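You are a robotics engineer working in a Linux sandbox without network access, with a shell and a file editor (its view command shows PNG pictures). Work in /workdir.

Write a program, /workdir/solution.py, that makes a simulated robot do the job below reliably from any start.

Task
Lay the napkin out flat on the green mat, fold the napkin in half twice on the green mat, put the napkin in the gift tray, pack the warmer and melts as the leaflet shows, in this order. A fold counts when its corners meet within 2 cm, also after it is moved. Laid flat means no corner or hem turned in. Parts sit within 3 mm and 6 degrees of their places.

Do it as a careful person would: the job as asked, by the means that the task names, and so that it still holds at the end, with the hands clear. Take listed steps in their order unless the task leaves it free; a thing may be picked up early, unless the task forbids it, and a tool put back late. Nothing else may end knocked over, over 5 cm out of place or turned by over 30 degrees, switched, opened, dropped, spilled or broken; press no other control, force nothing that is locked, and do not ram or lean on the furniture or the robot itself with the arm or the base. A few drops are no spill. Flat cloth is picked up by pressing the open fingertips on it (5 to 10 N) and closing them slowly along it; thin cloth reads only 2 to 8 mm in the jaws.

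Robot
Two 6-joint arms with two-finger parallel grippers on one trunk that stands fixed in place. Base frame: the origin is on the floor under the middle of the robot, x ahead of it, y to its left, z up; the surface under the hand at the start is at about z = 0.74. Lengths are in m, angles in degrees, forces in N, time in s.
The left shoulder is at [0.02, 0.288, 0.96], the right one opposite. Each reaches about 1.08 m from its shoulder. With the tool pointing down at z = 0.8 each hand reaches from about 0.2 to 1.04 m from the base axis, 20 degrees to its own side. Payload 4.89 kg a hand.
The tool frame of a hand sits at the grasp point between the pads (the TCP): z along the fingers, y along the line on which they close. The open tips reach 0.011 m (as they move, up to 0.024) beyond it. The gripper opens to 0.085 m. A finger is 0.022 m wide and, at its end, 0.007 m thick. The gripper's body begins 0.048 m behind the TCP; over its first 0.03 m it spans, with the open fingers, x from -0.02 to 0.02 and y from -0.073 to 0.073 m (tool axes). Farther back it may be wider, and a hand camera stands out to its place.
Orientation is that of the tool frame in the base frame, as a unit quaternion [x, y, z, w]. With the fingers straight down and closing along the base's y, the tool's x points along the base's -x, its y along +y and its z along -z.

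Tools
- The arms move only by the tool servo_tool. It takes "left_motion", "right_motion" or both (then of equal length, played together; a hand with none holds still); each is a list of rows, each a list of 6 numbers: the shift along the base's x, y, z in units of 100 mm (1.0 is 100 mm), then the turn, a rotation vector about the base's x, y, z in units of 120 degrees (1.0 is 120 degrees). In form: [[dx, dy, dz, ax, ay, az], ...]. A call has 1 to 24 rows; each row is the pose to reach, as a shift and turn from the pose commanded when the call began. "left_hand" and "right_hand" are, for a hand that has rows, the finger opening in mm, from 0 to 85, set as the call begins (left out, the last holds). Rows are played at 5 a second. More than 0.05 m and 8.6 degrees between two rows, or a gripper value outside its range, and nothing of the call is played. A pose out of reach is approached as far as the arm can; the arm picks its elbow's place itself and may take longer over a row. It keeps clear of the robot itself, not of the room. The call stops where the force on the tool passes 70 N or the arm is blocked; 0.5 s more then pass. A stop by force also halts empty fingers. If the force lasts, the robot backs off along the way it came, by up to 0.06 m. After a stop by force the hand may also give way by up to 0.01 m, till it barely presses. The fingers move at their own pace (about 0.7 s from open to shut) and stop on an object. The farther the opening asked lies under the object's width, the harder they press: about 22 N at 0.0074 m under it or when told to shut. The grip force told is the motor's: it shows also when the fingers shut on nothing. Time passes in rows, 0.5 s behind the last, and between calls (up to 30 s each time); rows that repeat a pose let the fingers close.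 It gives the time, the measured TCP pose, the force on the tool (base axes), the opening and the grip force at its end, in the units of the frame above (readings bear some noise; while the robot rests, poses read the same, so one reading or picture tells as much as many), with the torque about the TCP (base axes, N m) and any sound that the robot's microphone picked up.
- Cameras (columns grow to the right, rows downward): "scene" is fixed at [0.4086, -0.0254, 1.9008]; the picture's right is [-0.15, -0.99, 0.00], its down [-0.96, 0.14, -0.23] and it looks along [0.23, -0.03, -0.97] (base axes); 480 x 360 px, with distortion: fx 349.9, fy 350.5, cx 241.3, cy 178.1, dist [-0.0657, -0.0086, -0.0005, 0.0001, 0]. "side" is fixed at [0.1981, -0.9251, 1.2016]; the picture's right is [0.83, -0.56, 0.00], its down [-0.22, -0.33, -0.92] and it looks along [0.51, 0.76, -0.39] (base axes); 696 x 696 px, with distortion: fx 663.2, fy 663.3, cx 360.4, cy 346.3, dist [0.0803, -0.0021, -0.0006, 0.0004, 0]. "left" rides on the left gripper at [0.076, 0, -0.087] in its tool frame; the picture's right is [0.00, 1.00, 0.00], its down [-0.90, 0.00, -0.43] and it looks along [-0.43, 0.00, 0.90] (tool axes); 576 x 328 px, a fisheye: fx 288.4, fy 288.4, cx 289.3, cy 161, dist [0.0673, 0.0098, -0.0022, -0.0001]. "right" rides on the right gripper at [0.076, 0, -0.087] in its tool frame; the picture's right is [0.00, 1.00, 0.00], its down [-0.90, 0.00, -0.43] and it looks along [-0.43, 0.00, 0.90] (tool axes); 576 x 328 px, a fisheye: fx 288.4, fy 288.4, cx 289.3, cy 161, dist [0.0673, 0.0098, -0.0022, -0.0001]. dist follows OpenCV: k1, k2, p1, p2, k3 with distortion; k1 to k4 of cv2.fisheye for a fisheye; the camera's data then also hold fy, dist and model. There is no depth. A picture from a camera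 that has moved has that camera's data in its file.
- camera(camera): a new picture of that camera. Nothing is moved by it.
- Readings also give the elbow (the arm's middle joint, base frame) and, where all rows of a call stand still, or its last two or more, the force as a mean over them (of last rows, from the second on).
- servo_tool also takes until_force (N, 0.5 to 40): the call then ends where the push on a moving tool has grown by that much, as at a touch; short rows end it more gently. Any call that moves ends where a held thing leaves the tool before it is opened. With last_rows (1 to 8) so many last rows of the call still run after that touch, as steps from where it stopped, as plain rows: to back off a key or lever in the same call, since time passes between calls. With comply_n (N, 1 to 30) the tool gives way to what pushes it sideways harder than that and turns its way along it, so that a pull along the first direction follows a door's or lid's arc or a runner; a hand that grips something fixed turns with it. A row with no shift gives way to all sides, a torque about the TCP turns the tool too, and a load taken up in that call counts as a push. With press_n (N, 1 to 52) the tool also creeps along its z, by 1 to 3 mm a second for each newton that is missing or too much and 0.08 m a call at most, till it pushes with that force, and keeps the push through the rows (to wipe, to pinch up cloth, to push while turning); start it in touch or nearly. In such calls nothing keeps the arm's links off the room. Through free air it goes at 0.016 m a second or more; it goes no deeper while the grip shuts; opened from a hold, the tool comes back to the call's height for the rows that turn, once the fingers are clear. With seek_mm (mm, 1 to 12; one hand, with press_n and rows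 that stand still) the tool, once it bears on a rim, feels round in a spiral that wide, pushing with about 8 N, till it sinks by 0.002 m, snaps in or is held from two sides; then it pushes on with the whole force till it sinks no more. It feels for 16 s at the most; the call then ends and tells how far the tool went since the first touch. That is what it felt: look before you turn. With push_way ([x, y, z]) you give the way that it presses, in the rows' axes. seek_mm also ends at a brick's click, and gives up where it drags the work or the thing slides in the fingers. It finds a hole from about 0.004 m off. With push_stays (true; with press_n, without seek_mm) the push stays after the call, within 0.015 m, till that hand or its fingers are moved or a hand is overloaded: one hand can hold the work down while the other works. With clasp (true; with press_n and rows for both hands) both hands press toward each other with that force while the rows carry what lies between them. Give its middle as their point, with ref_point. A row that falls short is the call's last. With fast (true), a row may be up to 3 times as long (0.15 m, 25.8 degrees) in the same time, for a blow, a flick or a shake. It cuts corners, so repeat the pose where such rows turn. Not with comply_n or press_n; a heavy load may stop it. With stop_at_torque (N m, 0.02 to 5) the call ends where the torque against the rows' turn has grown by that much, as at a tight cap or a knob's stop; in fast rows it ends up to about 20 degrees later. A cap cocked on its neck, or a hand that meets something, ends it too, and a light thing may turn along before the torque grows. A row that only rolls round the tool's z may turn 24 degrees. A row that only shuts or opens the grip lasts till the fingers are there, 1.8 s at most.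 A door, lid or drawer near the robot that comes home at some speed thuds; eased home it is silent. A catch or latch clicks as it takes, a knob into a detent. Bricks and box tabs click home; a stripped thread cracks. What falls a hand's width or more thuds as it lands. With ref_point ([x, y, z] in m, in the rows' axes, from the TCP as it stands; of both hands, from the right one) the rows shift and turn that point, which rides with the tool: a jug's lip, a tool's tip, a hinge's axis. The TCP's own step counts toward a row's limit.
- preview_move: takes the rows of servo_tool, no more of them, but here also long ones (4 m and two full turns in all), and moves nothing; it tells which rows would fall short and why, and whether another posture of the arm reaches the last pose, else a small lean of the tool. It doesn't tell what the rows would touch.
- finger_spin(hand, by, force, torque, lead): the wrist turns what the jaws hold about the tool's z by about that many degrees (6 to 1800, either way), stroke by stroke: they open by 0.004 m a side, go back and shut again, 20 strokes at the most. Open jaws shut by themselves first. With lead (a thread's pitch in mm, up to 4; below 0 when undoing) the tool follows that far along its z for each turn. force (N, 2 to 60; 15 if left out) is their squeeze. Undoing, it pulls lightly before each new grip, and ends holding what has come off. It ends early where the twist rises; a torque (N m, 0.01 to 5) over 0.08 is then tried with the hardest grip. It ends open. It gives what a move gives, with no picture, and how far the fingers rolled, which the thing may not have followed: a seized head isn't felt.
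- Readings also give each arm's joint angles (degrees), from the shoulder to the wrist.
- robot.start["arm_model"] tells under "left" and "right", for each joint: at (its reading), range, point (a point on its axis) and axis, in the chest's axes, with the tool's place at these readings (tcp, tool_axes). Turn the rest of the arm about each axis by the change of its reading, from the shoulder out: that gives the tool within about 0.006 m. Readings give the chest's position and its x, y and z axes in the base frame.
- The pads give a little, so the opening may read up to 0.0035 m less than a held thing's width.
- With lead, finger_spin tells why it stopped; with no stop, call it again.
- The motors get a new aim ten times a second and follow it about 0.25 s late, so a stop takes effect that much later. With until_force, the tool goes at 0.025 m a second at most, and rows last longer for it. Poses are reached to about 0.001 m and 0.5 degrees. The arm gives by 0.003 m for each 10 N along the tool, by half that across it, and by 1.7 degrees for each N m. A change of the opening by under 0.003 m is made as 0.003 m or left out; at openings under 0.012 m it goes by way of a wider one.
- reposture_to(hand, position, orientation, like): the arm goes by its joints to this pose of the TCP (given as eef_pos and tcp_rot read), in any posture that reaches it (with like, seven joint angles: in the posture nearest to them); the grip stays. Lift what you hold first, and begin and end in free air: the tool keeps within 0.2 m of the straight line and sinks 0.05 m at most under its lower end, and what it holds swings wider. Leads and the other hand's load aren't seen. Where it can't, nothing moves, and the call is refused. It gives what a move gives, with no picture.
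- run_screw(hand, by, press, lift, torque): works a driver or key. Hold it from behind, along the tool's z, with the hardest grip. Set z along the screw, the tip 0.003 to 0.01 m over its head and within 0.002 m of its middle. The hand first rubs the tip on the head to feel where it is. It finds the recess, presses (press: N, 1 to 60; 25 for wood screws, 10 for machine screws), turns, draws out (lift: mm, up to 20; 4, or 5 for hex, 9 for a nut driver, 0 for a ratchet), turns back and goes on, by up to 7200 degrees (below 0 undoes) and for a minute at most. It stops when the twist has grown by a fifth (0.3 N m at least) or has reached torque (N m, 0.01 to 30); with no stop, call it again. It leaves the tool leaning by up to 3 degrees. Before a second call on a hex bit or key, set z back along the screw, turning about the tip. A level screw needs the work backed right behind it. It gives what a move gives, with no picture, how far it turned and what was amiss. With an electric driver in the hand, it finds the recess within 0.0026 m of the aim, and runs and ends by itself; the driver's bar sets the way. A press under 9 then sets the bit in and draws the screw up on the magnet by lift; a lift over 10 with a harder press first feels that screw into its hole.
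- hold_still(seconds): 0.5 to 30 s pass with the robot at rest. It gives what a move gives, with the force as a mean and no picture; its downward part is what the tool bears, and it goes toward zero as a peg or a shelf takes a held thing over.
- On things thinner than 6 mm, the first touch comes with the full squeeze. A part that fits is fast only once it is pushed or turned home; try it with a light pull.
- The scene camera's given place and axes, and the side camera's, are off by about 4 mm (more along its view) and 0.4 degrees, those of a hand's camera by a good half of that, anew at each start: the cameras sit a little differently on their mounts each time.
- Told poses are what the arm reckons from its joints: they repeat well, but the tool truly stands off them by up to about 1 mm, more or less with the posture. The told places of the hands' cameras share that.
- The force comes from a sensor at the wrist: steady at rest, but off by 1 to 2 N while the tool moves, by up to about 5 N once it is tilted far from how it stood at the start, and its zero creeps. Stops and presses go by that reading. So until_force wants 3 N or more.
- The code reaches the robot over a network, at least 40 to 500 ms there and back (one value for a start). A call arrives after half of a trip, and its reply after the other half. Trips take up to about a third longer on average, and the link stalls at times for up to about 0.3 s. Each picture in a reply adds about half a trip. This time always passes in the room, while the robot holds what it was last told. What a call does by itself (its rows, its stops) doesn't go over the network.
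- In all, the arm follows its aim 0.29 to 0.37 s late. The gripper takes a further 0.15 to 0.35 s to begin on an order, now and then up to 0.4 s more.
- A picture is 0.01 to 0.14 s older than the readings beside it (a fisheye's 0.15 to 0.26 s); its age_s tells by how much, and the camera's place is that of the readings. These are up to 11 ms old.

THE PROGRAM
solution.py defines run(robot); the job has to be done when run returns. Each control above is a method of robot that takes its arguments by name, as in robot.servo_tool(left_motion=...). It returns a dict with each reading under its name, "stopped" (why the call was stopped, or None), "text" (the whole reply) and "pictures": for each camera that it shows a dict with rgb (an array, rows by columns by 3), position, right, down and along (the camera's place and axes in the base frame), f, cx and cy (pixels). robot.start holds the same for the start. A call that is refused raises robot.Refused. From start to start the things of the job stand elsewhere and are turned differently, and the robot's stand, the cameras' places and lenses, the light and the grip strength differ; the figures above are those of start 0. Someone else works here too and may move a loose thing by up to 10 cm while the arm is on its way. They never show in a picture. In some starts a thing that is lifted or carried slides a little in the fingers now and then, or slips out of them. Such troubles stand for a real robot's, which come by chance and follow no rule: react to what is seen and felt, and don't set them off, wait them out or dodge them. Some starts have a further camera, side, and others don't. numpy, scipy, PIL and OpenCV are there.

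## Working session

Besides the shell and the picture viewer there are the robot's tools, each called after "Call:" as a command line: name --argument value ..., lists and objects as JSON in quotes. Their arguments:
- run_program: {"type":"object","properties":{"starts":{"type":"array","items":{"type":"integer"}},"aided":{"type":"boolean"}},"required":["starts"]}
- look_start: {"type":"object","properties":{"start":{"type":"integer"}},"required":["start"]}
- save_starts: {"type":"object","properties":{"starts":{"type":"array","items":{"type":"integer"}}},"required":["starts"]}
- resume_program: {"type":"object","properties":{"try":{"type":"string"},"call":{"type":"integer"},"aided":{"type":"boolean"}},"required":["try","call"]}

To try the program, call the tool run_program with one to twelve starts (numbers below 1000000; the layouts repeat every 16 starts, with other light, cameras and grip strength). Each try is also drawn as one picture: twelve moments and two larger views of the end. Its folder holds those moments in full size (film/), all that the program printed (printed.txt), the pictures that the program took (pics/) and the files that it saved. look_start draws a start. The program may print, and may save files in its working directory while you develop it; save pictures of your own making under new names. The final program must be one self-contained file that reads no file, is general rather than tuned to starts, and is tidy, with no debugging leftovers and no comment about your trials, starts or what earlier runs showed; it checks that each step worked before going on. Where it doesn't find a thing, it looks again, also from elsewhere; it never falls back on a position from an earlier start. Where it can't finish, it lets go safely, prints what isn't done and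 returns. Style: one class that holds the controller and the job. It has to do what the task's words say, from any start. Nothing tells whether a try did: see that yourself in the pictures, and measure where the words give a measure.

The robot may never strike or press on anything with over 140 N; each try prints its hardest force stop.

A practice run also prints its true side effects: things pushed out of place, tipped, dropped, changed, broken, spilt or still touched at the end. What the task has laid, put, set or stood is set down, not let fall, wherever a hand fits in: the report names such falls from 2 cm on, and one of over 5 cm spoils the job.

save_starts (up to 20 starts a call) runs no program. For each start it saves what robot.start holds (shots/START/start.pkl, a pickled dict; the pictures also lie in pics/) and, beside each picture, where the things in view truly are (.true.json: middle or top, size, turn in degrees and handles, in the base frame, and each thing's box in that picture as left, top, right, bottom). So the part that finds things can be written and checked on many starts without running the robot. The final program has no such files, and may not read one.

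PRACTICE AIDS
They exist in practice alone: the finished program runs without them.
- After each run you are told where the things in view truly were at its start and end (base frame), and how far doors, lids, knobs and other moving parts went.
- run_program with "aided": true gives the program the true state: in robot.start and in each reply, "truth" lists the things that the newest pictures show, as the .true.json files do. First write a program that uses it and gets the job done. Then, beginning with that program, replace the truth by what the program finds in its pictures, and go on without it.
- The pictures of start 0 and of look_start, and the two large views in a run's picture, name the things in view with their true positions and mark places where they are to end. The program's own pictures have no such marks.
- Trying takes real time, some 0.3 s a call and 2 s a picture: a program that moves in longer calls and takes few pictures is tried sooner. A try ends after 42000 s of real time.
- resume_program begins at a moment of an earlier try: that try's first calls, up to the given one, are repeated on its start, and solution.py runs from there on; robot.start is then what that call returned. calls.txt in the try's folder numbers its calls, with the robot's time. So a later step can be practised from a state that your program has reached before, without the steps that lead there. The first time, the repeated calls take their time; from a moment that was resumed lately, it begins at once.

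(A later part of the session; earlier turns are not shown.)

Call:
run_program --starts '[201,202,203,204,205,206,207,208,209,210,211,212]' --aided false

```text
start 201: the program ran to its end; ended at 730 s after 433 calls; force stops 0; side effects: none; picture: runs/062_start201/film.png
truly, at the start (base frame, m): napkin middle [0.748, 0.209, 0.764], its own corners [[0.652, 0.206, 0.741], [0.734, 0.134, 0.741], [0.696, 0.156, 0.769], [0.799, 0.336, 0.741]], 19% lying open; green mat top [0.798, 0.248, 0.74], turned -90.0 degrees; gift tray top [0.685, -0.107, 0.758], turned -90.0 degrees; beeswax tealight middle [0.638, -0.277, 0.764], turned -90.0 degrees; melt warmer middle [0.846, -0.275, 0.781], turned -178.0 degrees; warmer dish middle [0.794, -0.404, 0.762], turned 107.0 degrees; pink wax melt middle [0.723, -0.251, 0.762], turned 107.0 degrees; green wax melt middle [0.884, -0.372, 0.762], turned 4.0 degrees; orange wax melt middle [0.764, -0.299, 0.762], turned -89.0 degrees; purple wax melt middle [0.678, -0.355, 0.762], turned -94.0 degrees; red wax melt middle [0.589, -0.447, 0.762], turned 141.0 degrees; gift board middle [0.736, -0.222, 0.746], turned -90.0 degrees; gift tray middle [0.732, -0.107, 0.765], turned -90.0 degrees
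truly, at the end (base frame, m): napkin middle [0.686, -0.109, 0.762], its own corners [[0.611, -0.028, 0.769], [0.611, -0.035, 0.774], [0.612, -0.029, 0.759], [0.605, -0.028, 0.759]], 25% lying open; green mat top [0.798, 0.248, 0.74], turned -90.0 degrees; gift tray top [0.685, -0.107, 0.758], turned -90.0 degrees; beeswax tealight middle [0.836, -0.052, 0.77], turned -90.0 degrees; melt warmer middle [0.837, -0.051, 0.794], turned -178.0 degrees; warmer dish middle [0.837, -0.05, 0.826], turned 106.0 degrees; pink wax melt middle [0.811, -0.127, 0.775], turned -148.0 degrees; green wax melt middle [0.811, -0.179, 0.775], turned 4.0 degrees; orange wax melt middle [0.862, -0.128, 0.775], turned -79.0 degrees; purple wax melt middle [0.863, -0.179, 0.775], turned -94.0 degrees; red wax melt middle [0.837, -0.05, 0.836], turned 141.0 degrees; gift board middle [0.736, -0.222, 0.746], turned -90.0 degrees; gift tray middle [0.732, -0.107, 0.765], turned -90.0 degrees
The gift tray is packed.

start 202: the program ran to its end; ended at 790 s after 486 calls; force stops 0; side effects: none; picture: runs/062_start202/film.png
truly, at the start (base frame, m): napkin middle [0.718, 0.178, 0.764], its own corners [[0.618, 0.176, 0.749], [0.705, 0.099, 0.741], [0.67, 0.14, 0.78], [0.78, 0.305, 0.749]], 20% lying open; green mat top [0.748, 0.148, 0.74], turned -90.0 degrees; gift tray top [0.635, -0.207, 0.758], turned -90.0 degrees; beeswax tealight middle [0.623, -0.403, 0.764], turned -13.0 degrees; melt warmer middle [0.813, -0.376, 0.781], turned -101.0 degrees; warmer dish middle [0.769, -0.497, 0.762], turned -90.0 degrees; pink wax melt middle [0.693, -0.463, 0.762], turned 23.0 degrees; green wax melt middle [0.709, -0.41, 0.762], turned 2.0 degrees; orange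 wax melt middle [0.609, -0.512, 0.762], turned -90.0 degrees; purple wax melt middle [0.838, -0.478, 0.762], turned 45.0 degrees; red wax melt middle [0.539, -0.519, 0.762], turned 88.0 degrees; gift board middle [0.686, -0.322, 0.746], turned -90.0 degrees; gift tray middle [0.682, -0.207, 0.765], turned -90.0 degrees
truly, at the end (base frame, m): napkin middle [0.632, -0.213, 0.763], its own corners [[0.554, -0.136, 0.764], [0.554, -0.136, 0.759], [0.552, -0.141, 0.772], [0.553, -0.137, 0.771]], 23% lying open; green mat top [0.748, 0.148, 0.74], turned -90.0 degrees; gift tray top [0.635, -0.207, 0.758], turned -90.0 degrees; beeswax tealight middle [0.787, -0.152, 0.77], turned -13.0 degrees; melt warmer middle [0.786, -0.151, 0.794], turned -101.0 degrees; warmer dish middle [0.786, -0.15, 0.826], turned -91.0 degrees; pink wax melt middle [0.762, -0.226, 0.775], turned 53.0 degrees; green wax melt middle [0.761, -0.278, 0.775], turned 12.0 degrees; orange wax melt middle [0.813, -0.227, 0.775], turned -75.0 degrees; purple wax melt middle [0.812, -0.278, 0.775], turned 45.0 degrees; red wax melt middle [0.787, -0.15, 0.836], turned 87.0 degrees; gift board middle [0.686, -0.322, 0.746], turned -90.0 degrees; gift tray middle [0.682, -0.207, 0.765], turned -90.0 degrees
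The gift tray is packed.

start 203: the program ran to its end; ended at 876 s after 490 calls; force stops 0; side effects: none; picture: runs/062_start203/film.png
truly, at the start (base frame, m): napkin middle [0.716, 0.134, 0.76], its own corners [[0.609, 0.141, 0.744], [0.667, 0.072, 0.741], [0.692, 0.065, 0.757], [0.815, 0.228, 0.757]], 25% lying open; green mat top [0.748, 0.148, 0.74], turned -90.0 degrees; gift tray top [0.635, -0.207, 0.758], turned -90.0 degrees; beeswax tealight middle [0.635, -0.355, 0.764], turned -84.0 degrees; melt warmer middle [0.769, -0.397, 0.781], turned -90.0 degrees; warmer dish middle [0.75, -0.494, 0.762], turned 36.0 degrees; pink wax melt middle [0.679, -0.512, 0.762], turned -90.0 degrees; green wax melt middle [0.834, -0.436, 0.762], turned -124.0 degrees; orange wax melt middle [0.598, -0.448, 0.762], turned -60.0 degrees; purple wax melt middle [0.676, -0.42, 0.762], turned 25.0 degrees; red wax melt middle [0.53, -0.396, 0.762], turned -110.0 degrees; gift board middle [0.686, -0.322, 0.746], turned -90.0 degrees; gift tray middle [0.682, -0.207, 0.765], turned -90.0 degrees
truly, at the end (base frame, m): napkin middle [0.632, -0.209, 0.762], its own corners [[0.557, -0.13, 0.772], [0.555, -0.132, 0.775], [0.556, -0.131, 0.759], [0.553, -0.132, 0.762]], 24% lying open; green mat top [0.748, 0.148, 0.74], turned -90.0 degrees; gift tray top [0.635, -0.208, 0.758], turned -90.0 degrees; beeswax tealight middle [0.787, -0.155, 0.77], turned -3.0 degrees; melt warmer middle [0.787, -0.153, 0.794], turned -90.0 degrees; warmer dish middle [0.787, -0.152, 0.826], turned 41.0 degrees; pink wax melt middle [0.761, -0.228, 0.775], turned -65.0 degrees; green wax melt middle [0.761, -0.28, 0.775], turned -124.0 degrees; orange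 wax melt middle [0.813, -0.229, 0.775], turned -52.0 degrees; purple wax melt middle [0.812, -0.28, 0.775], turned 26.0 degrees; red wax melt middle [0.787, -0.15, 0.836], turned -110.0 degrees; gift board middle [0.686, -0.322, 0.746], turned -90.0 degrees; gift tray middle [0.682, -0.208, 0.765], turned -90.0 degrees
The gift tray is packed.

start 204: the program ran to its end; ended at 745 s after 420 calls; force stops 0; side effects: none; picture: runs/062_start204/film.png
truly, at the start (base frame, m): napkin middle [0.615, 0.292, 0.763], its own corners [[0.543, 0.35, 0.743], [0.581, 0.238, 0.741], [0.591, 0.274, 0.801], [0.759, 0.303, 0.741]], 23% lying open; green mat top [0.598, 0.248, 0.74], turned -90.0 degrees; gift tray top [0.485, -0.107, 0.758], turned -90.0 degrees; beeswax tealight middle [0.69, -0.369, 0.764], turned 170.0 degrees; melt warmer middle [0.619, -0.297, 0.781], turned -90.0 degrees; warmer dish middle [0.619, -0.397, 0.762], turned -90.0 degrees; pink wax melt middle [0.468, -0.327, 0.762], turned 128.0 degrees; green wax melt middle [0.448, -0.381, 0.762], turned -81.0 degrees; orange wax melt middle [0.531, -0.4, 0.762], turned -59.0 degrees; purple wax melt middle [0.523, -0.324, 0.762], turned 85.0 degrees; red wax melt middle [0.398, -0.4, 0.762], turned -180.0 degrees; gift leaflet middle [0.88, -0.136, 0.873], turned -99.0 degrees; gift board middle [0.536, -0.222, 0.746], turned -90.0 degrees; gift tray middle [0.532, -0.107, 0.765], turned -90.0 degrees; blue t-shirt middle [0.727, -0.597, 0.775], its own corners (two of the hem, then the upper outer ends) [[0.646, -0.592, 0.742], [0.722, -0.574, 0.741], [0.743, -0.695, 0.741], [0.666, -0.524, 0.743]], the middle of its top edge [0.819, -0.65, 0.742], 17% lying open
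truly, at the end (base frame, m): napkin middle [0.481, -0.118, 0.762], its own corners [[0.408, -0.033, 0.764], [0.404, -0.031, 0.759], [0.405, -0.042, 0.764], [0.406, -0.043, 0.763]], 24% lying open; green mat top [0.598, 0.248, 0.74], turned -90.0 degrees; gift tray top [0.485, -0.107, 0.758], turned -90.0 degrees; beeswax tealight middle [0.636, -0.052, 0.77], turned -160.0 degrees; melt warmer middle [0.637, -0.051, 0.794], turned -90.0 degrees; warmer dish middle [0.636, -0.05, 0.826], turned -88.0 degrees; pink wax melt middle [0.611, -0.127, 0.775], turned 153.0 degrees; green wax melt middle [0.612, -0.179, 0.775], turned -81.0 degrees; orange wax melt middle [0.662, -0.128, 0.775], turned -49.0 degrees; purple wax melt middle [0.662, -0.179, 0.775], turned 85.0 degrees; red wax melt middle [0.636, -0.05, 0.836], turned -174.0 degrees; gift board middle [0.536, -0.222, 0.746], turned -90.0 degrees; gift tray middle [0.532, -0.107, 0.765], turned -90.0 degrees
The gift tray is packed.

start 205: the program ran to its end; ended at 629 s after 402 calls; force stops 0; side effects: none; picture: runs/062_start205/film.png
truly, at the start (base frame, m): napkin middle [0.689, 0.273, 0.763], its own corners [[0.604, 0.328, 0.741], [0.645, 0.228, 0.741], [0.636, 0.258, 0.799], [0.771, 0.376, 0.746]], 20% lying open; green mat top [0.648, 0.248, 0.74], turned -90.0 degrees; gift tray top [0.535, -0.107, 0.758], turned -90.0 degrees; beeswax tealight middle [0.488, -0.277, 0.764], turned -90.0 degrees; melt warmer middle [0.703, -0.271, 0.781], turned -6.0 degrees; warmer dish middle [0.703, -0.367, 0.762], turned -3.0 degrees; pink wax melt middle [0.567, -0.411, 0.762], turned -168.0 degrees; green wax melt middle [0.577, -0.257, 0.762], turned 31.0 degrees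; orange wax melt middle [0.529, -0.353, 0.762], turned 114.0 degrees; purple wax melt middle [0.589, -0.332, 0.762], turned -41.0 degrees; red wax melt middle [0.43, -0.429, 0.762], turned -139.0 degrees; gift tray middle [0.582, -0.107, 0.765], turned -90.0 degrees; gift board middle [0.586, -0.222, 0.746], turned -90.0 degrees
truly, at the end (base frame, m): napkin middle [0.537, -0.113, 0.763], its own corners [[0.457, -0.032, 0.759], [0.456, -0.035, 0.761], [0.463, -0.036, 0.77], [0.461, -0.038, 0.771]], 24% lying open; green mat top [0.648, 0.248, 0.74], turned -90.0 degrees; gift tray top [0.535, -0.107, 0.758], turned -90.0 degrees; beeswax tealight middle [0.687, -0.053, 0.77], turned -90.0 degrees; melt warmer middle [0.687, -0.051, 0.794], turned -5.0 degrees; warmer dish middle [0.687, -0.05, 0.826], turned -3.0 degrees; pink wax melt middle [0.661, -0.128, 0.775], turned -143.0 degrees; green wax melt middle [0.661, -0.18, 0.775], turned 101.0 degrees; orange wax melt middle [0.713, -0.128, 0.775], turned 129.0 degrees; purple wax melt middle [0.713, -0.18, 0.775], turned -40.0 degrees; red wax melt middle [0.687, -0.05, 0.836], turned -138.0 degrees; gift board middle [0.586, -0.222, 0.746], turned -90.0 degrees; gift tray middle [0.582, -0.107, 0.765], turned -90.0 degrees
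The gift tray is packed.

start 206: the program ran to its end; ended at 2440 s after 1199 calls; force stops 0; side effects: none; picture: runs/062_start206/film.png
truly, at the start (base frame, m): napkin middle [0.635, 0.229, 0.765], its own corners [[0.542, 0.235, 0.741], [0.607, 0.173, 0.741], [0.592, 0.174, 0.741], [0.672, 0.349, 0.753]], 17% lying open; gift tray top [0.585, -0.107, 0.758], turned -90.0 degrees; beeswax tealight middle [0.539, -0.277, 0.764], turned -90.0 degrees; melt warmer middle [0.708, -0.28, 0.781], turned 44.0 degrees; warmer dish middle [0.719, -0.397, 0.762], turned -90.0 degrees; pink wax melt middle [0.629, -0.412, 0.762], turned -90.0 degrees; green wax melt middle [0.61, -0.288, 0.762], turned 123.0 degrees; orange wax melt middle [0.559, -0.412, 0.762], turned -90.0 degrees; purple wax melt middle [0.629, -0.342, 0.762], turned -90.0 degrees; red wax melt middle [0.492, -0.46, 0.762], turned 130.0 degrees; gift tray middle [0.632, -0.107, 0.765], turned -90.0 degrees; gift board middle [0.636, -0.222, 0.746], turned -90.0 degrees; gift leaflet middle [0.982, -0.174, 0.873], turned -89.0 degrees
truly, at the end (base frame, m): napkin middle [0.582, -0.115, 0.763], its own corners [[0.503, -0.033, 0.76], [0.504, -0.032, 0.759], [0.506, -0.038, 0.768], [0.503, -0.042, 0.767]], 24% lying open; green mat top [0.698, 0.248, 0.74], turned -90.0 degrees; gift tray top [0.585, -0.107, 0.758], turned -90.0 degrees; beeswax tealight middle [0.737, -0.052, 0.77], turned -86.0 degrees; melt warmer middle [0.736, -0.05, 0.794], turned 44.0 degrees; warmer dish middle [0.736, -0.05, 0.826], turned -85.0 degrees; pink wax melt middle [0.712, -0.127, 0.775], turned -65.0 degrees; green wax melt middle [0.712, -0.179, 0.775], turned 123.0 degrees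; orange wax melt middle [0.763, -0.127, 0.775], turned -80.0 degrees; purple wax melt middle [0.762, -0.179, 0.775], turned -80.0 degrees; red wax melt middle [0.736, -0.05, 0.836], turned 130.0 degrees; gift board middle [0.636, -0.222, 0.746], turned -90.0 degrees; gift tray middle [0.632, -0.107, 0.765], turned -90.0 degrees
The gift tray is packed.

start 207: the program ran to its end; ended at 1651 s after 826 calls; force stops 0; side effects: none; picture: runs/062_start207/film.png
truly, at the start (base frame, m): napkin middle [0.735, 0.15, 0.761], its own corners [[0.647, 0.212, 0.747], [0.703, 0.104, 0.741], [0.697, 0.116, 0.783], [0.866, 0.132, 0.741]], 22% lying open; green mat top [0.798, 0.148, 0.74], turned -90.0 degrees; gift tray top [0.685, -0.207, 0.758], turned -90.0 degrees; beeswax tealight middle [0.638, -0.377, 0.764], turned -90.0 degrees; melt warmer middle [0.834, -0.372, 0.781], turned 168.0 degrees; warmer dish middle [0.864, -0.462, 0.762], turned -171.0 degrees; pink wax melt middle [0.709, -0.499, 0.762], turned -124.0 degrees; green wax melt middle [0.689, -0.368, 0.762], turned 110.0 degrees; orange wax melt middle [0.669, -0.428, 0.762], turned -171.0 degrees; purple wax melt middle [0.8, -0.509, 0.762], turned -5.0 degrees; red wax melt middle [0.613, -0.497, 0.762], turned -94.0 degrees; gift board middle [0.736, -0.322, 0.746], turned -90.0 degrees; gift tray middle [0.732, -0.207, 0.765], turned -90.0 degrees
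truly, at the end (base frame, m): napkin middle [0.679, -0.209, 0.764], its own corners [[0.6, -0.137, 0.765], [0.594, -0.141, 0.759], [0.591, -0.14, 0.764], [0.598, -0.145, 0.763]], 23% lying open; green mat top [0.798, 0.148, 0.74], turned -90.0 degrees; gift tray top [0.685, -0.207, 0.758], turned -90.0 degrees; beeswax tealight middle [0.836, -0.151, 0.77], turned -95.0 degrees; melt warmer middle [0.837, -0.15, 0.794], turned 167.0 degrees; warmer dish middle [0.837, -0.149, 0.826], turned -170.0 degrees; pink wax melt middle [0.812, -0.226, 0.775], turned -99.0 degrees; green wax melt middle [0.811, -0.278, 0.775], turned 110.0 degrees; orange wax melt middle [0.863, -0.226, 0.775], turned -151.0 degrees; purple wax melt middle [0.862, -0.278, 0.775], turned -5.0 degrees; red wax melt middle [0.837, -0.148, 0.836], turned -94.0 degrees; gift board middle [0.736, -0.322, 0.746], turned -90.0 degrees; gift tray middle [0.732, -0.207, 0.765], turned -90.0 degrees
The gift tray is packed.

start 208: the program ran to its end; ended at 734 s after 404 calls; force stops 0; side effects: none; picture: runs/062_start208/film.png
truly, at the start (base frame, m): napkin middle [0.656, 0.025, 0.761], its own corners [[0.571, 0.098, 0.744], [0.616, -0.027, 0.741], [0.626, 0.018, 0.798], [0.782, -0.001, 0.741]], 22% lying open; green mat top [0.698, 0.098, 0.74], turned -90.0 degrees; gift tray top [0.585, -0.257, 0.758], turned -90.0 degrees; beeswax tealight middle [0.576, -0.491, 0.764], turned 82.0 degrees; melt warmer middle [0.647, -0.421, 0.781], turned 72.0 degrees; warmer dish middle [0.765, -0.538, 0.762], turned 105.0 degrees; pink wax melt middle [0.69, -0.522, 0.762], turned -168.0 degrees; green wax melt middle [0.548, -0.424, 0.762], turned -122.0 degrees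; orange wax melt middle [0.72, -0.461, 0.762], turned 161.0 degrees; purple wax melt middle [0.635, -0.543, 0.762], turned 88.0 degrees; red wax melt middle [0.494, -0.531, 0.762], turned -80.0 degrees; gift tray middle [0.632, -0.257, 0.765], turned -90.0 degrees; gift board middle [0.636, -0.372, 0.746], turned -90.0 degrees; gift leaflet middle [0.97, -0.304, 0.873], turned -92.0 degrees
truly, at the end (base frame, m): napkin middle [0.589, -0.266, 0.764], its own corners [[0.519, -0.174, 0.766], [0.52, -0.186, 0.76], [0.528, -0.175, 0.759], [0.516, -0.181, 0.77]], 23% lying open; green mat top [0.698, 0.098, 0.74], turned -90.0 degrees; gift tray top [0.585, -0.257, 0.758], turned -90.0 degrees; beeswax tealight middle [0.737, -0.201, 0.77], turned 81.0 degrees; melt warmer middle [0.737, -0.2, 0.794], turned 73.0 degrees; warmer dish middle [0.736, -0.199, 0.826], turned 107.0 degrees; pink wax melt middle [0.712, -0.276, 0.775], turned -143.0 degrees; green wax melt middle [0.711, -0.328, 0.775], turned -122.0 degrees; orange wax melt middle [0.763, -0.277, 0.775], turned 170.0 degrees; purple wax melt middle [0.763, -0.329, 0.775], turned 88.0 degrees; red wax melt middle [0.738, -0.198, 0.836], turned -79.0 degrees; gift board middle [0.636, -0.372, 0.746], turned -90.0 degrees; gift tray middle [0.632, -0.257, 0.765], turned -90.0 degrees
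The gift tray is packed.

start 209: the program ran to its end; ended at 1109 s after 572 calls; force stops 0; side effects: none; picture: runs/062_start209/film.png
truly, at the start (base frame, m): napkin middle [0.806, 0.08, 0.762], its own corners [[0.712, 0.128, 0.741], [0.775, 0.023, 0.741], [0.767, 0.044, 0.778], [0.95, 0.137, 0.741]], 23% lying open; green mat top [0.798, 0.148, 0.74], turned -90.0 degrees; gift tray top [0.685, -0.207, 0.758], turned -90.0 degrees; beeswax tealight middle [0.638, -0.377, 0.764], turned -90.0 degrees; melt warmer middle [0.819, -0.397, 0.781], turned -90.0 degrees; warmer dish middle [0.833, -0.477, 0.762], turned -19.0 degrees; pink wax melt middle [0.881, -0.359, 0.762], turned -55.0 degrees; green wax melt middle [0.729, -0.372, 0.762], turned -90.0 degrees; orange wax melt middle [0.659, -0.512, 0.762], turned -90.0 degrees; purple wax melt middle [0.691, -0.423, 0.762], turned -19.0 degrees; red wax melt middle [0.569, -0.381, 0.762], turned 104.0 degrees; gift board middle [0.736, -0.322, 0.746], turned -90.0 degrees; gift tray middle [0.732, -0.207, 0.765], turned -90.0 degrees
truly, at the end (base frame, m): napkin middle [0.677, -0.222, 0.764], its own corners [[0.587, -0.166, 0.764], [0.587, -0.152, 0.762], [0.593, -0.152, 0.762], [0.594, -0.164, 0.758]], 23% lying open; green mat top [0.798, 0.148, 0.74], turned -90.0 degrees; gift tray top [0.684, -0.207, 0.758], turned -90.0 degrees; beeswax tealight middle [0.836, -0.153, 0.77], turned -90.0 degrees; melt warmer middle [0.836, -0.152, 0.794], turned -89.0 degrees; warmer dish middle [0.836, -0.151, 0.826], turned -17.0 degrees; pink wax melt middle [0.811, -0.227, 0.775], turned 20.0 degrees; green wax melt middle [0.811, -0.279, 0.775], turned -90.0 degrees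; orange wax melt middle [0.862, -0.228, 0.775], turned -80.0 degrees; purple wax melt middle [0.862, -0.279, 0.775], turned -19.0 degrees; red wax melt middle [0.836, -0.149, 0.836], turned 105.0 degrees; gift board middle [0.736, -0.322, 0.746], turned -90.0 degrees; gift tray middle [0.732, -0.207, 0.765], turned -90.0 degrees; gift leaflet middle [1.047, -0.301, 0.873], turned -86.0 degrees
The gift tray is packed.

start 210: the program ran to its end; ended at 2638 s after 1322 calls; force stops 0; side effects: none; picture: runs/062_start210/film.png
truly, at the start (base frame, m): napkin middle [0.761, 0.14, 0.761], its own corners [[0.679, 0.17, 0.745], [0.72, 0.074, 0.741], [0.725, 0.111, 0.758], [0.794, 0.216, 0.764]], 20% lying open; green mat top [0.748, 0.148, 0.74], turned -90.0 degrees; gift tray top [0.635, -0.207, 0.758], turned -90.0 degrees; beeswax tealight middle [0.589, -0.36, 0.764], turned 40.0 degrees; melt warmer middle [0.769, -0.397, 0.781], turned -90.0 degrees; warmer dish middle [0.769, -0.497, 0.762], turned -90.0 degrees; pink wax melt middle [0.615, -0.508, 0.762], turned -89.0 degrees; green wax melt middle [0.832, -0.412, 0.762], turned 6.0 degrees; orange wax melt middle [0.605, -0.455, 0.762], turned 112.0 degrees; purple wax melt middle [0.646, -0.381, 0.762], turned -4.0 degrees; red wax melt middle [0.568, -0.589, 0.755], turned -4.0 degrees; gift tray middle [0.682, -0.207, 0.765], turned -90.0 degrees; gift board middle [0.686, -0.322, 0.746], turned -90.0 degrees
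truly, at the end (base frame, m): napkin middle [0.633, -0.21, 0.763], its own corners [[0.557, -0.129, 0.759], [0.569, -0.145, 0.761], [0.558, -0.134, 0.772], [0.561, -0.125, 0.763]], 24% lying open; green mat top [0.748, 0.148, 0.74], turned -90.0 degrees; gift tray top [0.635, -0.207, 0.758], turned -90.0 degrees; beeswax tealight middle [0.787, -0.152, 0.77], turned 110.0 degrees; melt warmer middle [0.787, -0.152, 0.794], turned -90.0 degrees; warmer dish middle [0.769, -0.497, 0.762], turned -90.0 degrees; pink wax melt middle [0.615, -0.508, 0.762], turned -89.0 degrees; green wax melt middle [0.832, -0.412, 0.762], turned 6.0 degrees; orange wax melt middle [0.605, -0.455, 0.762], turned 112.0 degrees; purple wax melt middle [0.646, -0.381, 0.762], turned -4.0 degrees; red wax melt middle [0.568, -0.589, 0.755], turned -4.0 degrees; gift board middle [0.686, -0.322, 0.746], turned -90.0 degrees; gift tray middle [0.682, -0.207, 0.765], turned -90.0 degrees
Not done: the dish, the red melt, the purple melt, the orange melt, the green melt, the pink melt

start 211: the program ran to its end; ended at 687 s after 446 calls; force stops 0; side effects: none; picture: runs/062_start211/film.png
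truly, at the start (base frame, m): napkin middle [0.622, 0.118, 0.765], its own corners [[0.561, 0.192, 0.753], [0.588, 0.094, 0.741], [0.559, 0.118, 0.771], [0.707, 0.107, 0.779]], 17% lying open; green mat top [0.648, 0.098, 0.74], turned -90.0 degrees; gift tray top [0.535, -0.257, 0.758], turned -90.0 degrees; beeswax tealight middle [0.502, -0.446, 0.764], turned -140.0 degrees; melt warmer middle [0.709, -0.466, 0.781], turned 17.0 degrees; warmer dish middle [0.624, -0.527, 0.762], turned -170.0 degrees; pink wax melt middle [0.557, -0.549, 0.762], turned -90.0 degrees; green wax melt middle [0.639, -0.448, 0.762], turned -47.0 degrees; orange wax melt middle [0.536, -0.502, 0.762], turned 97.0 degrees; purple wax melt middle [0.575, -0.406, 0.762], turned 141.0 degrees; red wax melt middle [0.449, -0.53, 0.762], turned -137.0 degrees; gift tray middle [0.582, -0.257, 0.765], turned -90.0 degrees; gift board middle [0.586, -0.372, 0.746], turned -90.0 degrees
truly, at the end (base frame, m): napkin middle [0.533, -0.264, 0.763], its own corners [[0.456, -0.19, 0.773], [0.454, -0.185, 0.759], [0.452, -0.184, 0.762], [0.45, -0.195, 0.77]], 24% lying open; green mat top [0.648, 0.098, 0.74], turned -90.0 degrees; gift tray top [0.535, -0.257, 0.758], turned -90.0 degrees; beeswax tealight middle [0.686, -0.202, 0.77], turned -140.0 degrees; melt warmer middle [0.686, -0.201, 0.794], turned 17.0 degrees; warmer dish middle [0.686, -0.2, 0.826], turned -169.0 degrees; pink wax melt middle [0.662, -0.277, 0.775], turned -65.0 degrees; green wax melt middle [0.661, -0.329, 0.775], turned -46.0 degrees; orange wax melt middle [0.713, -0.277, 0.775], turned 127.0 degrees; purple wax melt middle [0.712, -0.329, 0.775], turned -151.0 degrees; red wax melt middle [0.686,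 -0.199, 0.836], turned -136.0 degrees; gift board middle [0.586, -0.372, 0.746], turned -90.0 degrees; gift tray middle [0.582, -0.257, 0.765], turned -90.0 degrees
The gift tray is packed.

start 212: the program ran to its end; ended at 1024 s after 577 calls; force stops 0; side effects: none; picture: runs/062_start212/film.png
truly, at the start (base frame, m): napkin middle [0.788, 0.305, 0.762], its own corners [[0.717, 0.354, 0.748], [0.738, 0.261, 0.741], [0.724, 0.298, 0.748], [0.841, 0.342, 0.781]], 18% lying open; green mat top [0.748, 0.298, 0.74], turned -90.0 degrees; gift tray top [0.635, -0.057, 0.758], turned -90.0 degrees; beeswax tealight middle [0.588, -0.227, 0.764], turned -90.0 degrees; melt warmer middle [0.811, -0.226, 0.781], turned -159.0 degrees; warmer dish middle [0.769, -0.347, 0.762], turned -90.0 degrees; pink wax melt middle [0.679, -0.362, 0.762], turned -90.0 degrees; green wax melt middle [0.737, -0.232, 0.762], turned 13.0 degrees; orange wax melt middle [0.651, -0.298, 0.762], turned 160.0 degrees; purple wax melt middle [0.702, -0.305, 0.762], turned -172.0 degrees; red wax melt middle [0.532, -0.409, 0.762], turned 41.0 degrees; gift board middle [0.686, -0.172, 0.746], turned -90.0 degrees; gift tray middle [0.682, -0.057, 0.765], turned -90.0 degrees; gift leaflet middle [1.041, -0.185, 0.873], turned -74.0 degrees
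truly, at the end (base frame, m): napkin middle [0.635, -0.069, 0.764], its own corners [[0.561, 0.009, 0.769], [0.558, 0.009, 0.758], [0.554, 0.01, 0.759], [0.56, 0.01, 0.768]], 23% lying open; green mat top [0.748, 0.298, 0.74], turned -90.0 degrees; gift tray top [0.635, -0.057, 0.758], turned -90.0 degrees; beeswax tealight middle [0.787, -0.001, 0.77], turned -89.0 degrees; melt warmer middle [0.787, -0.001, 0.794], turned -160.0 degrees; warmer dish middle [0.787, 0.0, 0.826], turned -91.0 degrees; pink wax melt middle [0.762, -0.076, 0.775], turned -65.0 degrees; green wax melt middle [0.762, -0.128, 0.775], turned 13.0 degrees; orange wax melt middle [0.813, -0.077, 0.775], turned 170.0 degrees; purple wax melt middle [0.813, -0.128, 0.775], turned 180.0 degrees; red wax melt middle [0.786, 0.002, 0.836], turned 44.0 degrees; gift board middle [0.686, -0.172, 0.746], turned -90.0 degrees; gift tray middle [0.682, -0.057, 0.765], turned -90.0 degrees
The gift tray is packed.
```

```bash
cd /workdir && cmp solution.py final_v1.py && echo same && ls runs/062_start210 && cat runs/062_start210/printed.txt && tail -60 runs/062_start210/calls.txt | cut -c1-220; ls runs/062_start210/pics | tail -20
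```

```text
same
calls.txt
film
film.png
pics
printed.txt
solution.py
Not done: the dish, the red melt, the purple melt, the orange melt, the green melt, the pink melt
1263 2551.6 s servo_tool
1264 2551.8 s camera
1265 2555.0 s servo_tool
1266 2556.0 s servo_tool
1267 2556.2 s camera
1268 2560.1 s servo_tool
1269 2561.1 s servo_tool
1270 2561.2 s camera
1271 2564.3 s servo_tool
1272 2565.3 s servo_tool
1273 2565.4 s camera
1274 2568.2 s servo_tool
1275 2569.2 s servo_tool
1276 2569.3 s camera
1277 2572.0 s servo_tool
1278 2573.5 s servo_tool
1279 2576.6 s servo_tool
1280 2577.5 s servo_tool
1281 2577.7 s camera
1282 2579.4 s servo_tool
1283 2582.6 s servo_tool
1284 2583.8 s servo_tool
1285 2585.4 s servo_tool
1286 2587.0 s servo_tool
1287 2588.0 s servo_tool
1288 2588.1 s camera
1289 2591.2 s servo_tool
1290 2592.2 s servo_tool
1291 2592.3 s camera
1292 2596.2 s servo_tool
1293 2597.3 s servo_tool
1294 2597.5 s camera
1295 2600.0 s servo_tool
1296 2601.2 s servo_tool
1297 2601.3 s camera
1298 2604.0 s servo_tool
1299 2605.0 s servo_tool
1300 2605.1 s camera
1301 2608.7 s servo_tool
1302 2609.7 s servo_tool
1303 2609.8 s camera
1304 2613.4 s servo_tool
1305 2614.4 s servo_tool
1306 2614.5 s camera
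1307 2617.2 s servo_tool
1308 2618.3 s servo_tool
1309 2618.4 s camera
1310 2620.9 s servo_tool
1311 2621.9 s servo_tool
1312 2622.1 s camera
1313 2624.8 s servo_tool
1314 2625.8 s servo_tool
1315 2626.0 s camera
1316 2629.7 s servo_tool
1317 2630.7 s servo_tool
1318 2630.9 s camera
1319 2633.5 s servo_tool
1320 2634.5 s servo_tool
1321 2634.7 s camera
1322 2637.6 s servo_tool
944_right.json
944_right.png
954_right.json
954_right.png
964_right.json
964_right.png
966_right.json
966_right.png
979_left.json
979_left.png
981_left.json
981_left.png
982_right.json
982_right.png
992_left.json
992_left.png
994_left.json
994_left.png
995_right.json
995_right.png
```

```bash
cd /workdir && cat src/f_pack* && cat src/g_job*
```

```text
    # ------------------------------------------------------------------ packing the parts

    def move(self, *poses, speed=0.24, opening=None, **options):
        grip = None if opening is None else {"right": 1000 * opening}
        return self.go({"right": list(poses)}, speed, grip, **options)

    def watch(self, hand="right"):
        """A picture from a hand, once it has come to rest."""
        self.stay([hand])
        return self.look(hand)

    def view(self, xy, z, yaw, hand="right"):
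        now, path = self.pose(hand), [self.aim(hand, xy, z, yaw)]
        if norm(now[:2] - xy) > 0.03:
            path = [self.raised(hand, 0.89), self.aim(hand, xy, max(z, 0.89), yaw)] + path
        elif now[2] < z - 0.02:
            path = [self.raised(hand, z - 0.02)] + path
        self.go({hand: path}, grip={hand: 85} if now[2] > z - 0.03 else None)
        return self.watch(hand)

    def overviews(self):
        for x, y, z, yaw in ((-0.16, -0.54, 1.1, 0), (-0.02, -0.6, 1.03, 50), (-0.02, -0.38, 1.03, -50)):
            yield self.view(self.on_mat(x, y), z, yaw)

    def find_tray(self):
        """Find the tray from above, then fix its place from close by."""
        for pic in self.overviews():
            tray = self.spot_tray(pic)
            if tray is not None:
                self.tray = tray
                self.spot_loose(pic, self.on_tray(0.0, -0.25), (0.2, 0.17))
                if self.fit_sockets("right"):
                    return True
        return False

    def spot_loose(self, pic, centre, half):
        spots = {name: self.spot(name, pic, centre, half) for name in PARTS if name not in self.packed}
        self.loose.update({name: spot for name, spot in spots.items() if spot is not None})
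        return spots

    def fit_sockets(self, hand):
        """Look at the free sockets. This tells the tray's place and, the first time, how the hand's camera sits."""
        first = hand not in self.camera_errors
        stands = [(0.03, 0.0, 1.03, 0), (0.1, -0.02, 0.87, -85), (0.085, 0.0, 0.85, 0), (0.1, 0.0, 0.87, 85)]
        pics = [self.view(self.on_tray(x, y), z, yaw, hand)
                for x, y, z, yaw in (stands if first else [(0.09, 0.0, 0.9, 0)])]
        shape = sockets(name for name in list(PARTS)[1:] if name not in self.packed)
        spread = [0.01, 0.01, 0, 0, 0, 0.05 * (len(shape.rims) > 1)] + first * (3 * [0.003] + 3 * [0.005])
        state, share = shape.fit(pics, shape.snap(pics, self.tray, 0.012), spread, (6, 4, 2.5, 1.5))
        self.w("calib", hand, np.round(state * 1000, 1).tolist(), share)
        if share < 0.55:
            return False
        self.tray = state_at(state[:3], state[3:6])
        self.camera_errors.setdefault(hand, state[6:])
        return True

    def leads(self, name):
        """Places at which a part may be: where it was last, then what views from above show."""
        if name in self.loose:
            yield self.loose[name]
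        for half in ((0.2, 0.17), (0.26, 0.42)):
            for pic in self.overviews():
                near = self.spot_loose(pic, self.on_tray(0.0, -0.25), half)[name]
                if near is not None:
                    yield near

    def find(self, name):
        """The state of a loose part, and posts for the other parts round it. None if it is not seen."""
        part = PARTS[name]
        for near in self.leads(name):
            by_stack = self.packed and norm(near[:2] - self.seat_of("warmer")[:2]) < 0.11
            z = max(near[2] + part.half + 0.085, 0.89 * bool(by_stack))
            pics = [self.view(near[:2], z, -40)]
            nearer = self.spot(name, pics[0], near[:2], (0.09, 0.09), near[2])
            if nearer is None:
                continue
            if norm(nearer - near) > 0.02:
                near, pics = nearer, [self.view(nearer[:2], z, -40)]
            pics.append(self.view(near[:2], z, 40))
            state = self.stance(name, pics, near)
            self.report(name, "stance", state, sorted([(round(q, 2), round(tilt_of(s)), round(heading(axis_of(s)))) for s, q in self.fits])[::-1][:5])
            if state is not None:
                self.loose[name] = state[:3]
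                spots = list(self.loose.items())
                spots += [(other, self.spot(other, pic, state[:2], (0.11, 0.11)))
                          for pic in pics for other in self.loose]
                return state, [(*spot[:2], PARTS[other].radius, spot[2] + PARTS[other].half) for other, spot in spots
                               if other != name and spot is not None and norm(spot[:2] - state[:2]) > 0.025]
        return None, []

    def seat_of(self, name):
        part = PARTS[name]
        return np.append(self.on_tray(*part.seat[:2]), part.seat[2] + part.half)

    def posts(self, loose):
        """What a hand must keep off, as upright posts (x, y, radius, top): the rim, the napkin, the leaflet, parts."""
        (x, y), steps = TRAY / 2 - 0.0035, np.linspace(-1, 1, 60)
        posts = [(*self.on_tray(*point), 0.0035, RIM) for s in steps
                 for point in ((x, s * y), (-x, s * y), (0.048, s * y), (s * x, y), (s * x, -y))]
        posts += [(*self.on_tray(0.235 + back, 0.35 * s - 0.1), 0.03, TABLE + 2.7 * back + 0.03)
                  for s in steps for back in (0.0, 0.02, 0.045, 0.09)]
        posts += [(*self.seat_of(name)[:2], PARTS[name].radius, self.seat_of(name)[2] + PARTS[name].half)
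                  for name in self.packed]
        return np.array(posts + loose)

    def clearance(self, pose, opening, posts, load=()):
        points = pose[:3] + self.attitude(pose).apply(np.concatenate([*hand_boxes(opening), *load]))
        beside = norm(points[:, None, :2] - posts[:, :2]) - posts[:, 2]
        return np.maximum(beside, points[:, None, 2] - posts[:, 3]).min()

    def roomiest(self, poses, opening, posts):
        """The pose that leaves the most room, and of equal ones the least turned."""
        return max(poses, key=lambda pose: min(self.clearance(pose, opening, posts), 0.01) - 2e-5 * abs(pose[3])
                   - (not self.reaches("right", pose + 0.1 * UP)))

    def gripping(self, part, middle, yaw, lean=(0.0, 0.0), depth=None):
        """The pose in which the fingertips reach `depth` past a part's middle."""
        depth = part.half - part.hold if depth is None else depth
        return self.placed(middle[:2], middle[2], yaw, lean, finger_reach(2 * part.radius) - depth)

    def grips(self, part):
        return -0.005 < self.width("right") - 2 * part.radius < 0.003 and self.now["right_grasp_force"] > 5

    def take(self, name, state, pose):
        """Shut the jaws on a part, after a last look from close by. Tells whether they hold it."""
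        part = PARTS[name]
        above = 2 * part.half - part.hold + 0.012 + 0.012 * (tilt_of(state) > 10)
        self.move(pose + max(self.pose("right")[2] - pose[2], above) * UP, pose + above * UP,
                  opening=2 * part.radius + 0.014)
        again, share = body(part).fit([self.watch()], state, [0.003, 0.003], (6, 4, 2.5, 1.5))
        self.report(name, "last", again, round(share, 2))
        pose = pose + np.pad(again[:2] - state[:2], (0, 4))
        if share < 0.4:
            return False
        if self.move(pose + (above - 0.006) * UP, pose, speed=0.025, until_force=8):
            if self.pose("right")[2] - pose[2] > 0.008:
                return False
            self.move(self.pose("right") + 0.002 * UP)
        self.stay(["right"], grip=2000 * part.radius - 8)
        return self.grips(part)

    def release(self, part, wider=0.0045):
        self.stay(["right"], grip=max(2000 * part.radius + 1000 * wider, 1000 * self.width("right")))
        self.move(self.pose("right") + 0.035 * UP, speed=0.08)

    def ferry(self, name, goal, posts):
        """Carry a part to over a pose, as low as the things on the way allow. Tells whether it is still held."""
        part, start = PARTS[name], self.pose("right")
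        path, load = np.linspace(start, goal, 16), [circle(part.radius, finger_reach(2 * part.radius) + part.hold)]
        for z in np.arange(start[2] + 0.02, 1.0, 0.01):
            path[:, 2] = np.maximum(path[:, 2], z)
            if min(self.clearance(pose, 2 * part.radius, posts, load) for pose in path) > 0.012:
                break
        stopped = self.move(*path, speed=0.15)
        self.loose[name] = np.append(self.pose("right")[:2], BOARD + part.half)
        return not stopped and self.grips(part)

    def set_down(self, name, goal, posts):
        if self.ferry(name, goal, posts):
            self.move(goal + 0.012 * UP, speed=0.1)
            self.move(goal - 0.006 * UP, speed=0.01, until_force=4)

    def stand_up(self, name, state, loose):
        """Take a part that lies or leans, turn it up and set it down on a free spot of the board."""
        part, posts = PARTS[name], self.posts(loose)
        tilt, way = min(tilt_of(state), 90.0), heading(axis_of(state))
        low, high = min(tilt / 2, 20.0), min(tilt - min(tilt / 2, 20.0), 46.0)
        plans = {wrap(way): (high, low), wrap(way + 180): (low, high)}
        pose = self.roomiest([self.gripping(part, state, yaw, -first * unit(way), 0.007)
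                              for yaw, (first, _) in plans.items()], 2 * part.radius + 0.014, posts)
        spots = [self.on_tray(x, y) for x in np.arange(-0.1, 0.07, 0.04) for y in np.arange(-0.3, -0.17, 0.04)]
        goals = [self.gripping(part, [*xy, BOARD + part.half + 0.005], pose[3], plans[pose[3]][1] * unit(way), 0.007)
                 for xy in spots]
        if self.take(name, state, pose):
            self.set_down(name, max(goals, key=lambda goal: min(self.clearance(goal, 0.085, posts), 0.015)
                                    + min((norm(posts[:, :2] - goal[:2]) - posts[:, 2]).min(), 0.07)), posts)
        self.release(part, 0.014)

    def sight(self, name, pic, held):
        """Where a picture shows the socket or the part that the held part goes into. None if not near its place."""
        part, xy = PARTS[name], self.seat_of(name)[:2]
        hidden = Shape.pixels(pic, 1.08 * body(part).solid, held)
        cv2.fillConvexPoly(pic["free"], cv2.convexHull(hidden.astype(np.int32)), 0)
        if part.mouth[1] == BLOCK:
            shape, guess = Shape([], [circle(*part.mouth)]), state_at([*xy, 0.0])
        else:
            shape, guess = body(PARTS[self.packed[-1]]), state_at(self.seat_of(self.packed[-1]))
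        state, share = shape.fit([pic], guess, [0.003, 0.003], (6, 4, 2.5, 1.5))
        self.w("mouth", np.round((state[:2] - xy) * 1000, 1), round(share, 2))
        if share < 0.5 or norm(state[:2] - xy) > 0.005:
            return None
        if part.mouth[1] == BLOCK:
            self.tray[:2] += state[:2] - xy
            return state[:2]
        return (state[:2] + xy) / 2

    def insert(self, name, state, loose):
        """Take a part to its seat and lower it by touch. Tells whether it was let go there."""
        part, posts, seat = PARTS[name], self.posts(loose), self.seat_of(name)
        sunk, rest = part.mouth[1] - part.seat[2], BOARD + part.half
        level = np.append(state[:2], rest if abs(state[2] - rest) < 0.004 else state[2])
        origin = self.roomiest([self.gripping(part, level, yaw) for yaw in range(-100, 101, 10)],
                               2 * part.radius + 0.014, posts)
        pose = self.roomiest([self.gripping(part, seat, yaw) for yaw in range(-100, 101, 5)],
                             2 * part.radius + 0.005, posts)
        ahead = np.array([*(0.7 * part.radius * unit(pose[3])), 0.032 + sunk, 0, 0, 0])
        if not (self.take(name, state, origin) and self.ferry(name, pose + ahead, posts)):
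            return False
        pic, now = self.watch(), self.pose("right")
        nominal = state_at(now[:3] + seat - pose[:3])
        held = body(part).fit([pic], nominal, [0.002, 0.002, 0.004, 0.1, 0.1], (6, 4, 2.5, 1.5))[0]
        self.report(name, "held", held, np.round(self.attitude(now).inv().apply(held[:3] - nominal[:3]) * 1000, 1))
        target = self.sight(name, pic, held)
        if target is None:
            self.set_down(name, origin, posts)
            self.release(part)
            self.find_tray()
            return False
        pose[:2] = target
        if self.move(np.array([*target, *now[2:]]), pose + (min(sunk, 0.007) + 0.006) * UP, speed=0.1):
            return False
        self.move(pose - 0.003 * UP, speed=0.008, until_force=5)
        self.w("short", round((self.pose("right")[2] - pose[2]) * 1000, 1))
        if self.grips(part) and name != "red melt" and self.pose("right")[2] - pose[2] > 0.003:
            self.stay(["right"], press_n=8, seek_mm=4)
            self.w("short", round((self.pose("right")[2] - pose[2]) * 1000, 1))
        return self.grips(part)

    def seated(self, name):
        """Look at a part in its seat from two sides. Returns its state, or None, and whether it sits well."""
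        part, seat = PARTS[name], self.seat_of(name)
        pics = [self.view(seat[:2], max(seat[2] + part.half + 0.07, 0.875 * ("dish" in self.packed)), yaw)
                for yaw in (-20, 60)]
        shape = body(part, (part.mouth[1] - part.seat[2]) * (part.mouth[1] == BLOCK))
        state, share = shape.fit(pics, shape.snap(pics, state_at(seat), 0.006), [0.005, 0.005, 0.005, 0.15, 0.15])
        self.report(name, "check", state, np.round((state[:3] - seat) * 1000, 1), round(share, 2))
        pale = name in ("warmer", "dish")
        if share < 0.45 or not pale and self.spot(name, pics[0], seat[:2], (0.015, 0.015), seat[2]) is None:
            return None, False
        off = state[:3] - seat
        sits = norm(off[:2]) < (0.0026 if name == "red melt" else 0.007) and off[2] < 0.0035
        sits = sits and (name == "tealight" or tilt_of(state) < 6)
        if sits and part.mouth[1] == BLOCK and norm(off[:2]) > 0.002:
            self.tray[:2] += off[:2]
        return state, sits

    def press_home(self, name, state):
        """Press on a part's top with both fingertips."""
        part = PARTS[name]
        opening, top = 2 * part.radius - 0.014, self.seat_of(name)[2] + part.half
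        pose = self.roomiest([self.placed(state[:2], top, yaw, (0, 0), finger_reach(opening))
                              for yaw in range(-100, 101, 10)], opening, self.posts([]))
        self.move(pose + 0.04 * UP, pose + 0.012 * UP, opening=opening)
        self.move(pose - 0.003 * UP, speed=0.008, until_force=6)
        self.move(pose + 0.04 * UP, speed=0.1)

    def pack(self, name):
        """Find a part, put it in its seat and check it there; start over where it slips or sits badly."""
        part, state, loose = PARTS[name], None, []
        for _ in range(8):
            if state is None:
                state, loose = self.find(name)
            if state is None:
                return False
            if tilt_of(state) > 9:
                self.stand_up(name, state, loose)
                state = None
                continue
            placed, state = self.insert(name, state, loose), None
            self.release(part)
            if placed:
                state, sits = self.seated(name)
                if state is not None and not sits and name != "red melt":
                    self.press_home(name, state)
                    state, sits = self.seated(name)
                if sits:
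                    self.packed.append(name)
                    del self.loose[name]
                    return True
        return False


    # ------------------------------------------------------------------ the job

    def find_mat(self):
        pics = [self.unmasked(camera, self.robot.start["pictures"][camera]) for camera in ("scene", "left")]
        for xy in ((0.55, 0.15), (0.7, 0.35), (0.7, 0.0)):
            self.mat = self.spot_mat(pics)
            if self.mat is not None:
                return True
            pics.append(self.view(np.array(xy), 1.15, 0, "left"))
        return False

    def get_bearings(self):
        """Find the mat and the tray, and learn how both hand cameras sit."""
        if not self.find_mat():
            return False
        self.go({"left": self.park("left")})
        if not self.find_tray():
            return False
        self.go({"right": [self.raised("right", 0.95), self.aim("right", self.on_mat(-0.2, -0.62), 1.0)]})
        self.fit_sockets("left")
        mat = self.spot_mat([self.survey()])
        self.mat = self.mat if mat is None else mat
        return True

    def leeway(self):
        """How much a measure of the napkin may exceed its limit: more as the time for doing it again runs out."""
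        return np.interp(self.now["clock"] / PATIENCE, [0.5, 0.95, 1.0], [1.0, 1.15, 2.5])

    def folds_in(self, cloth, before):
        """How often the napkin is folded: as often as before or once more. 0 if it lies flat, None if it is amiss."""
        if self.unflatness(cloth) < min(self.leeway(), 1.5):
            return 0
        if before in (0, 1) and self.misfold(cloth, 1) < self.leeway():
            return 1
        if before in (1, 2) and self.misfold(cloth, 2) < self.leeway():
            return 2
        return None

    def pack_napkin(self):
        """Spread, fold and stow the napkin. Each look at it decides what comes next."""
        folds = None
        while self.now["clock"] < NAPKIN_TIME:
            cloth = self.see_cloth(self.survey())
            if cloth is None:
                folds = None
                if not self.fetch():
                    return False
                continue
            before, folds = folds, self.folds_in(cloth, folds)
            self.describe(cloth, folds)
            if folds == 2 and self.settle_on_mat(cloth) > 0.015 * self.leeway():
                folds = None
            if folds is None and before is not None and cloth["area"] < 0.07:
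                done = self.open_up(cloth, folded=True)
            elif folds is None:
                done = self.spread(cloth)
            elif folds < 2:
                done = self.turn_over(cloth) if folds else self.drape(cloth)
            else:
                done = self.find_tray() and self.stow(cloth)
                apart = self.even_out() if done and self.in_bay() else np.inf
                self.w("GATE tray", round(apart / 0.016, 2))
                if apart < 0.016 * self.leeway():
                    self.doubts += ["The napkin's corners may not meet within 2 cm."] * int(apart > 0.018)
                    return True
            if not done:
                self.note("abandon", shot=True)
                self.abandon()
        return False

    def clear_hands(self):
        self.go({hand: [self.raised(hand, 0.9), self.park(hand)] for hand in HANDS})

    def work(self):
        """Do the steps in their order, up to the first that fails, and leave the hands clear."""
        steps = {"finding the mat and the tray": self.get_bearings, "the napkin": self.pack_napkin,
                 "finding the sockets": self.find_tray}
        steps.update({"the " + name: partial(self.pack, name) for name in PARTS})
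        try:
            for name, step in list(steps.items()):
                if not step():
                    break
                del steps[name]
        except self.robot.Refused as refusal:
            print("The robot refused a move:", refusal)
            self.put_down()
        if self.mat is not None:
            self.clear_hands()
        print("Not done: " + ", ".join(steps) if steps else "The gift tray is packed.", *self.doubts, sep="\n")

    def put_down(self):
        """Lower whatever a hand still holds until it touches, and let it go."""
        for hand in HANDS:
            if self.now[hand + "_grasp_force"] > 2:
                pose = self.pose(hand)
                self.go({hand: pose + (TABLE + TIP - pose[2]) * UP}, speed=0.025, until_force=5)
                self.stay([hand], grip=min(1000 * self.width(hand) + 12, 85))


def run(robot):
    GiftPacker(robot).work()
```

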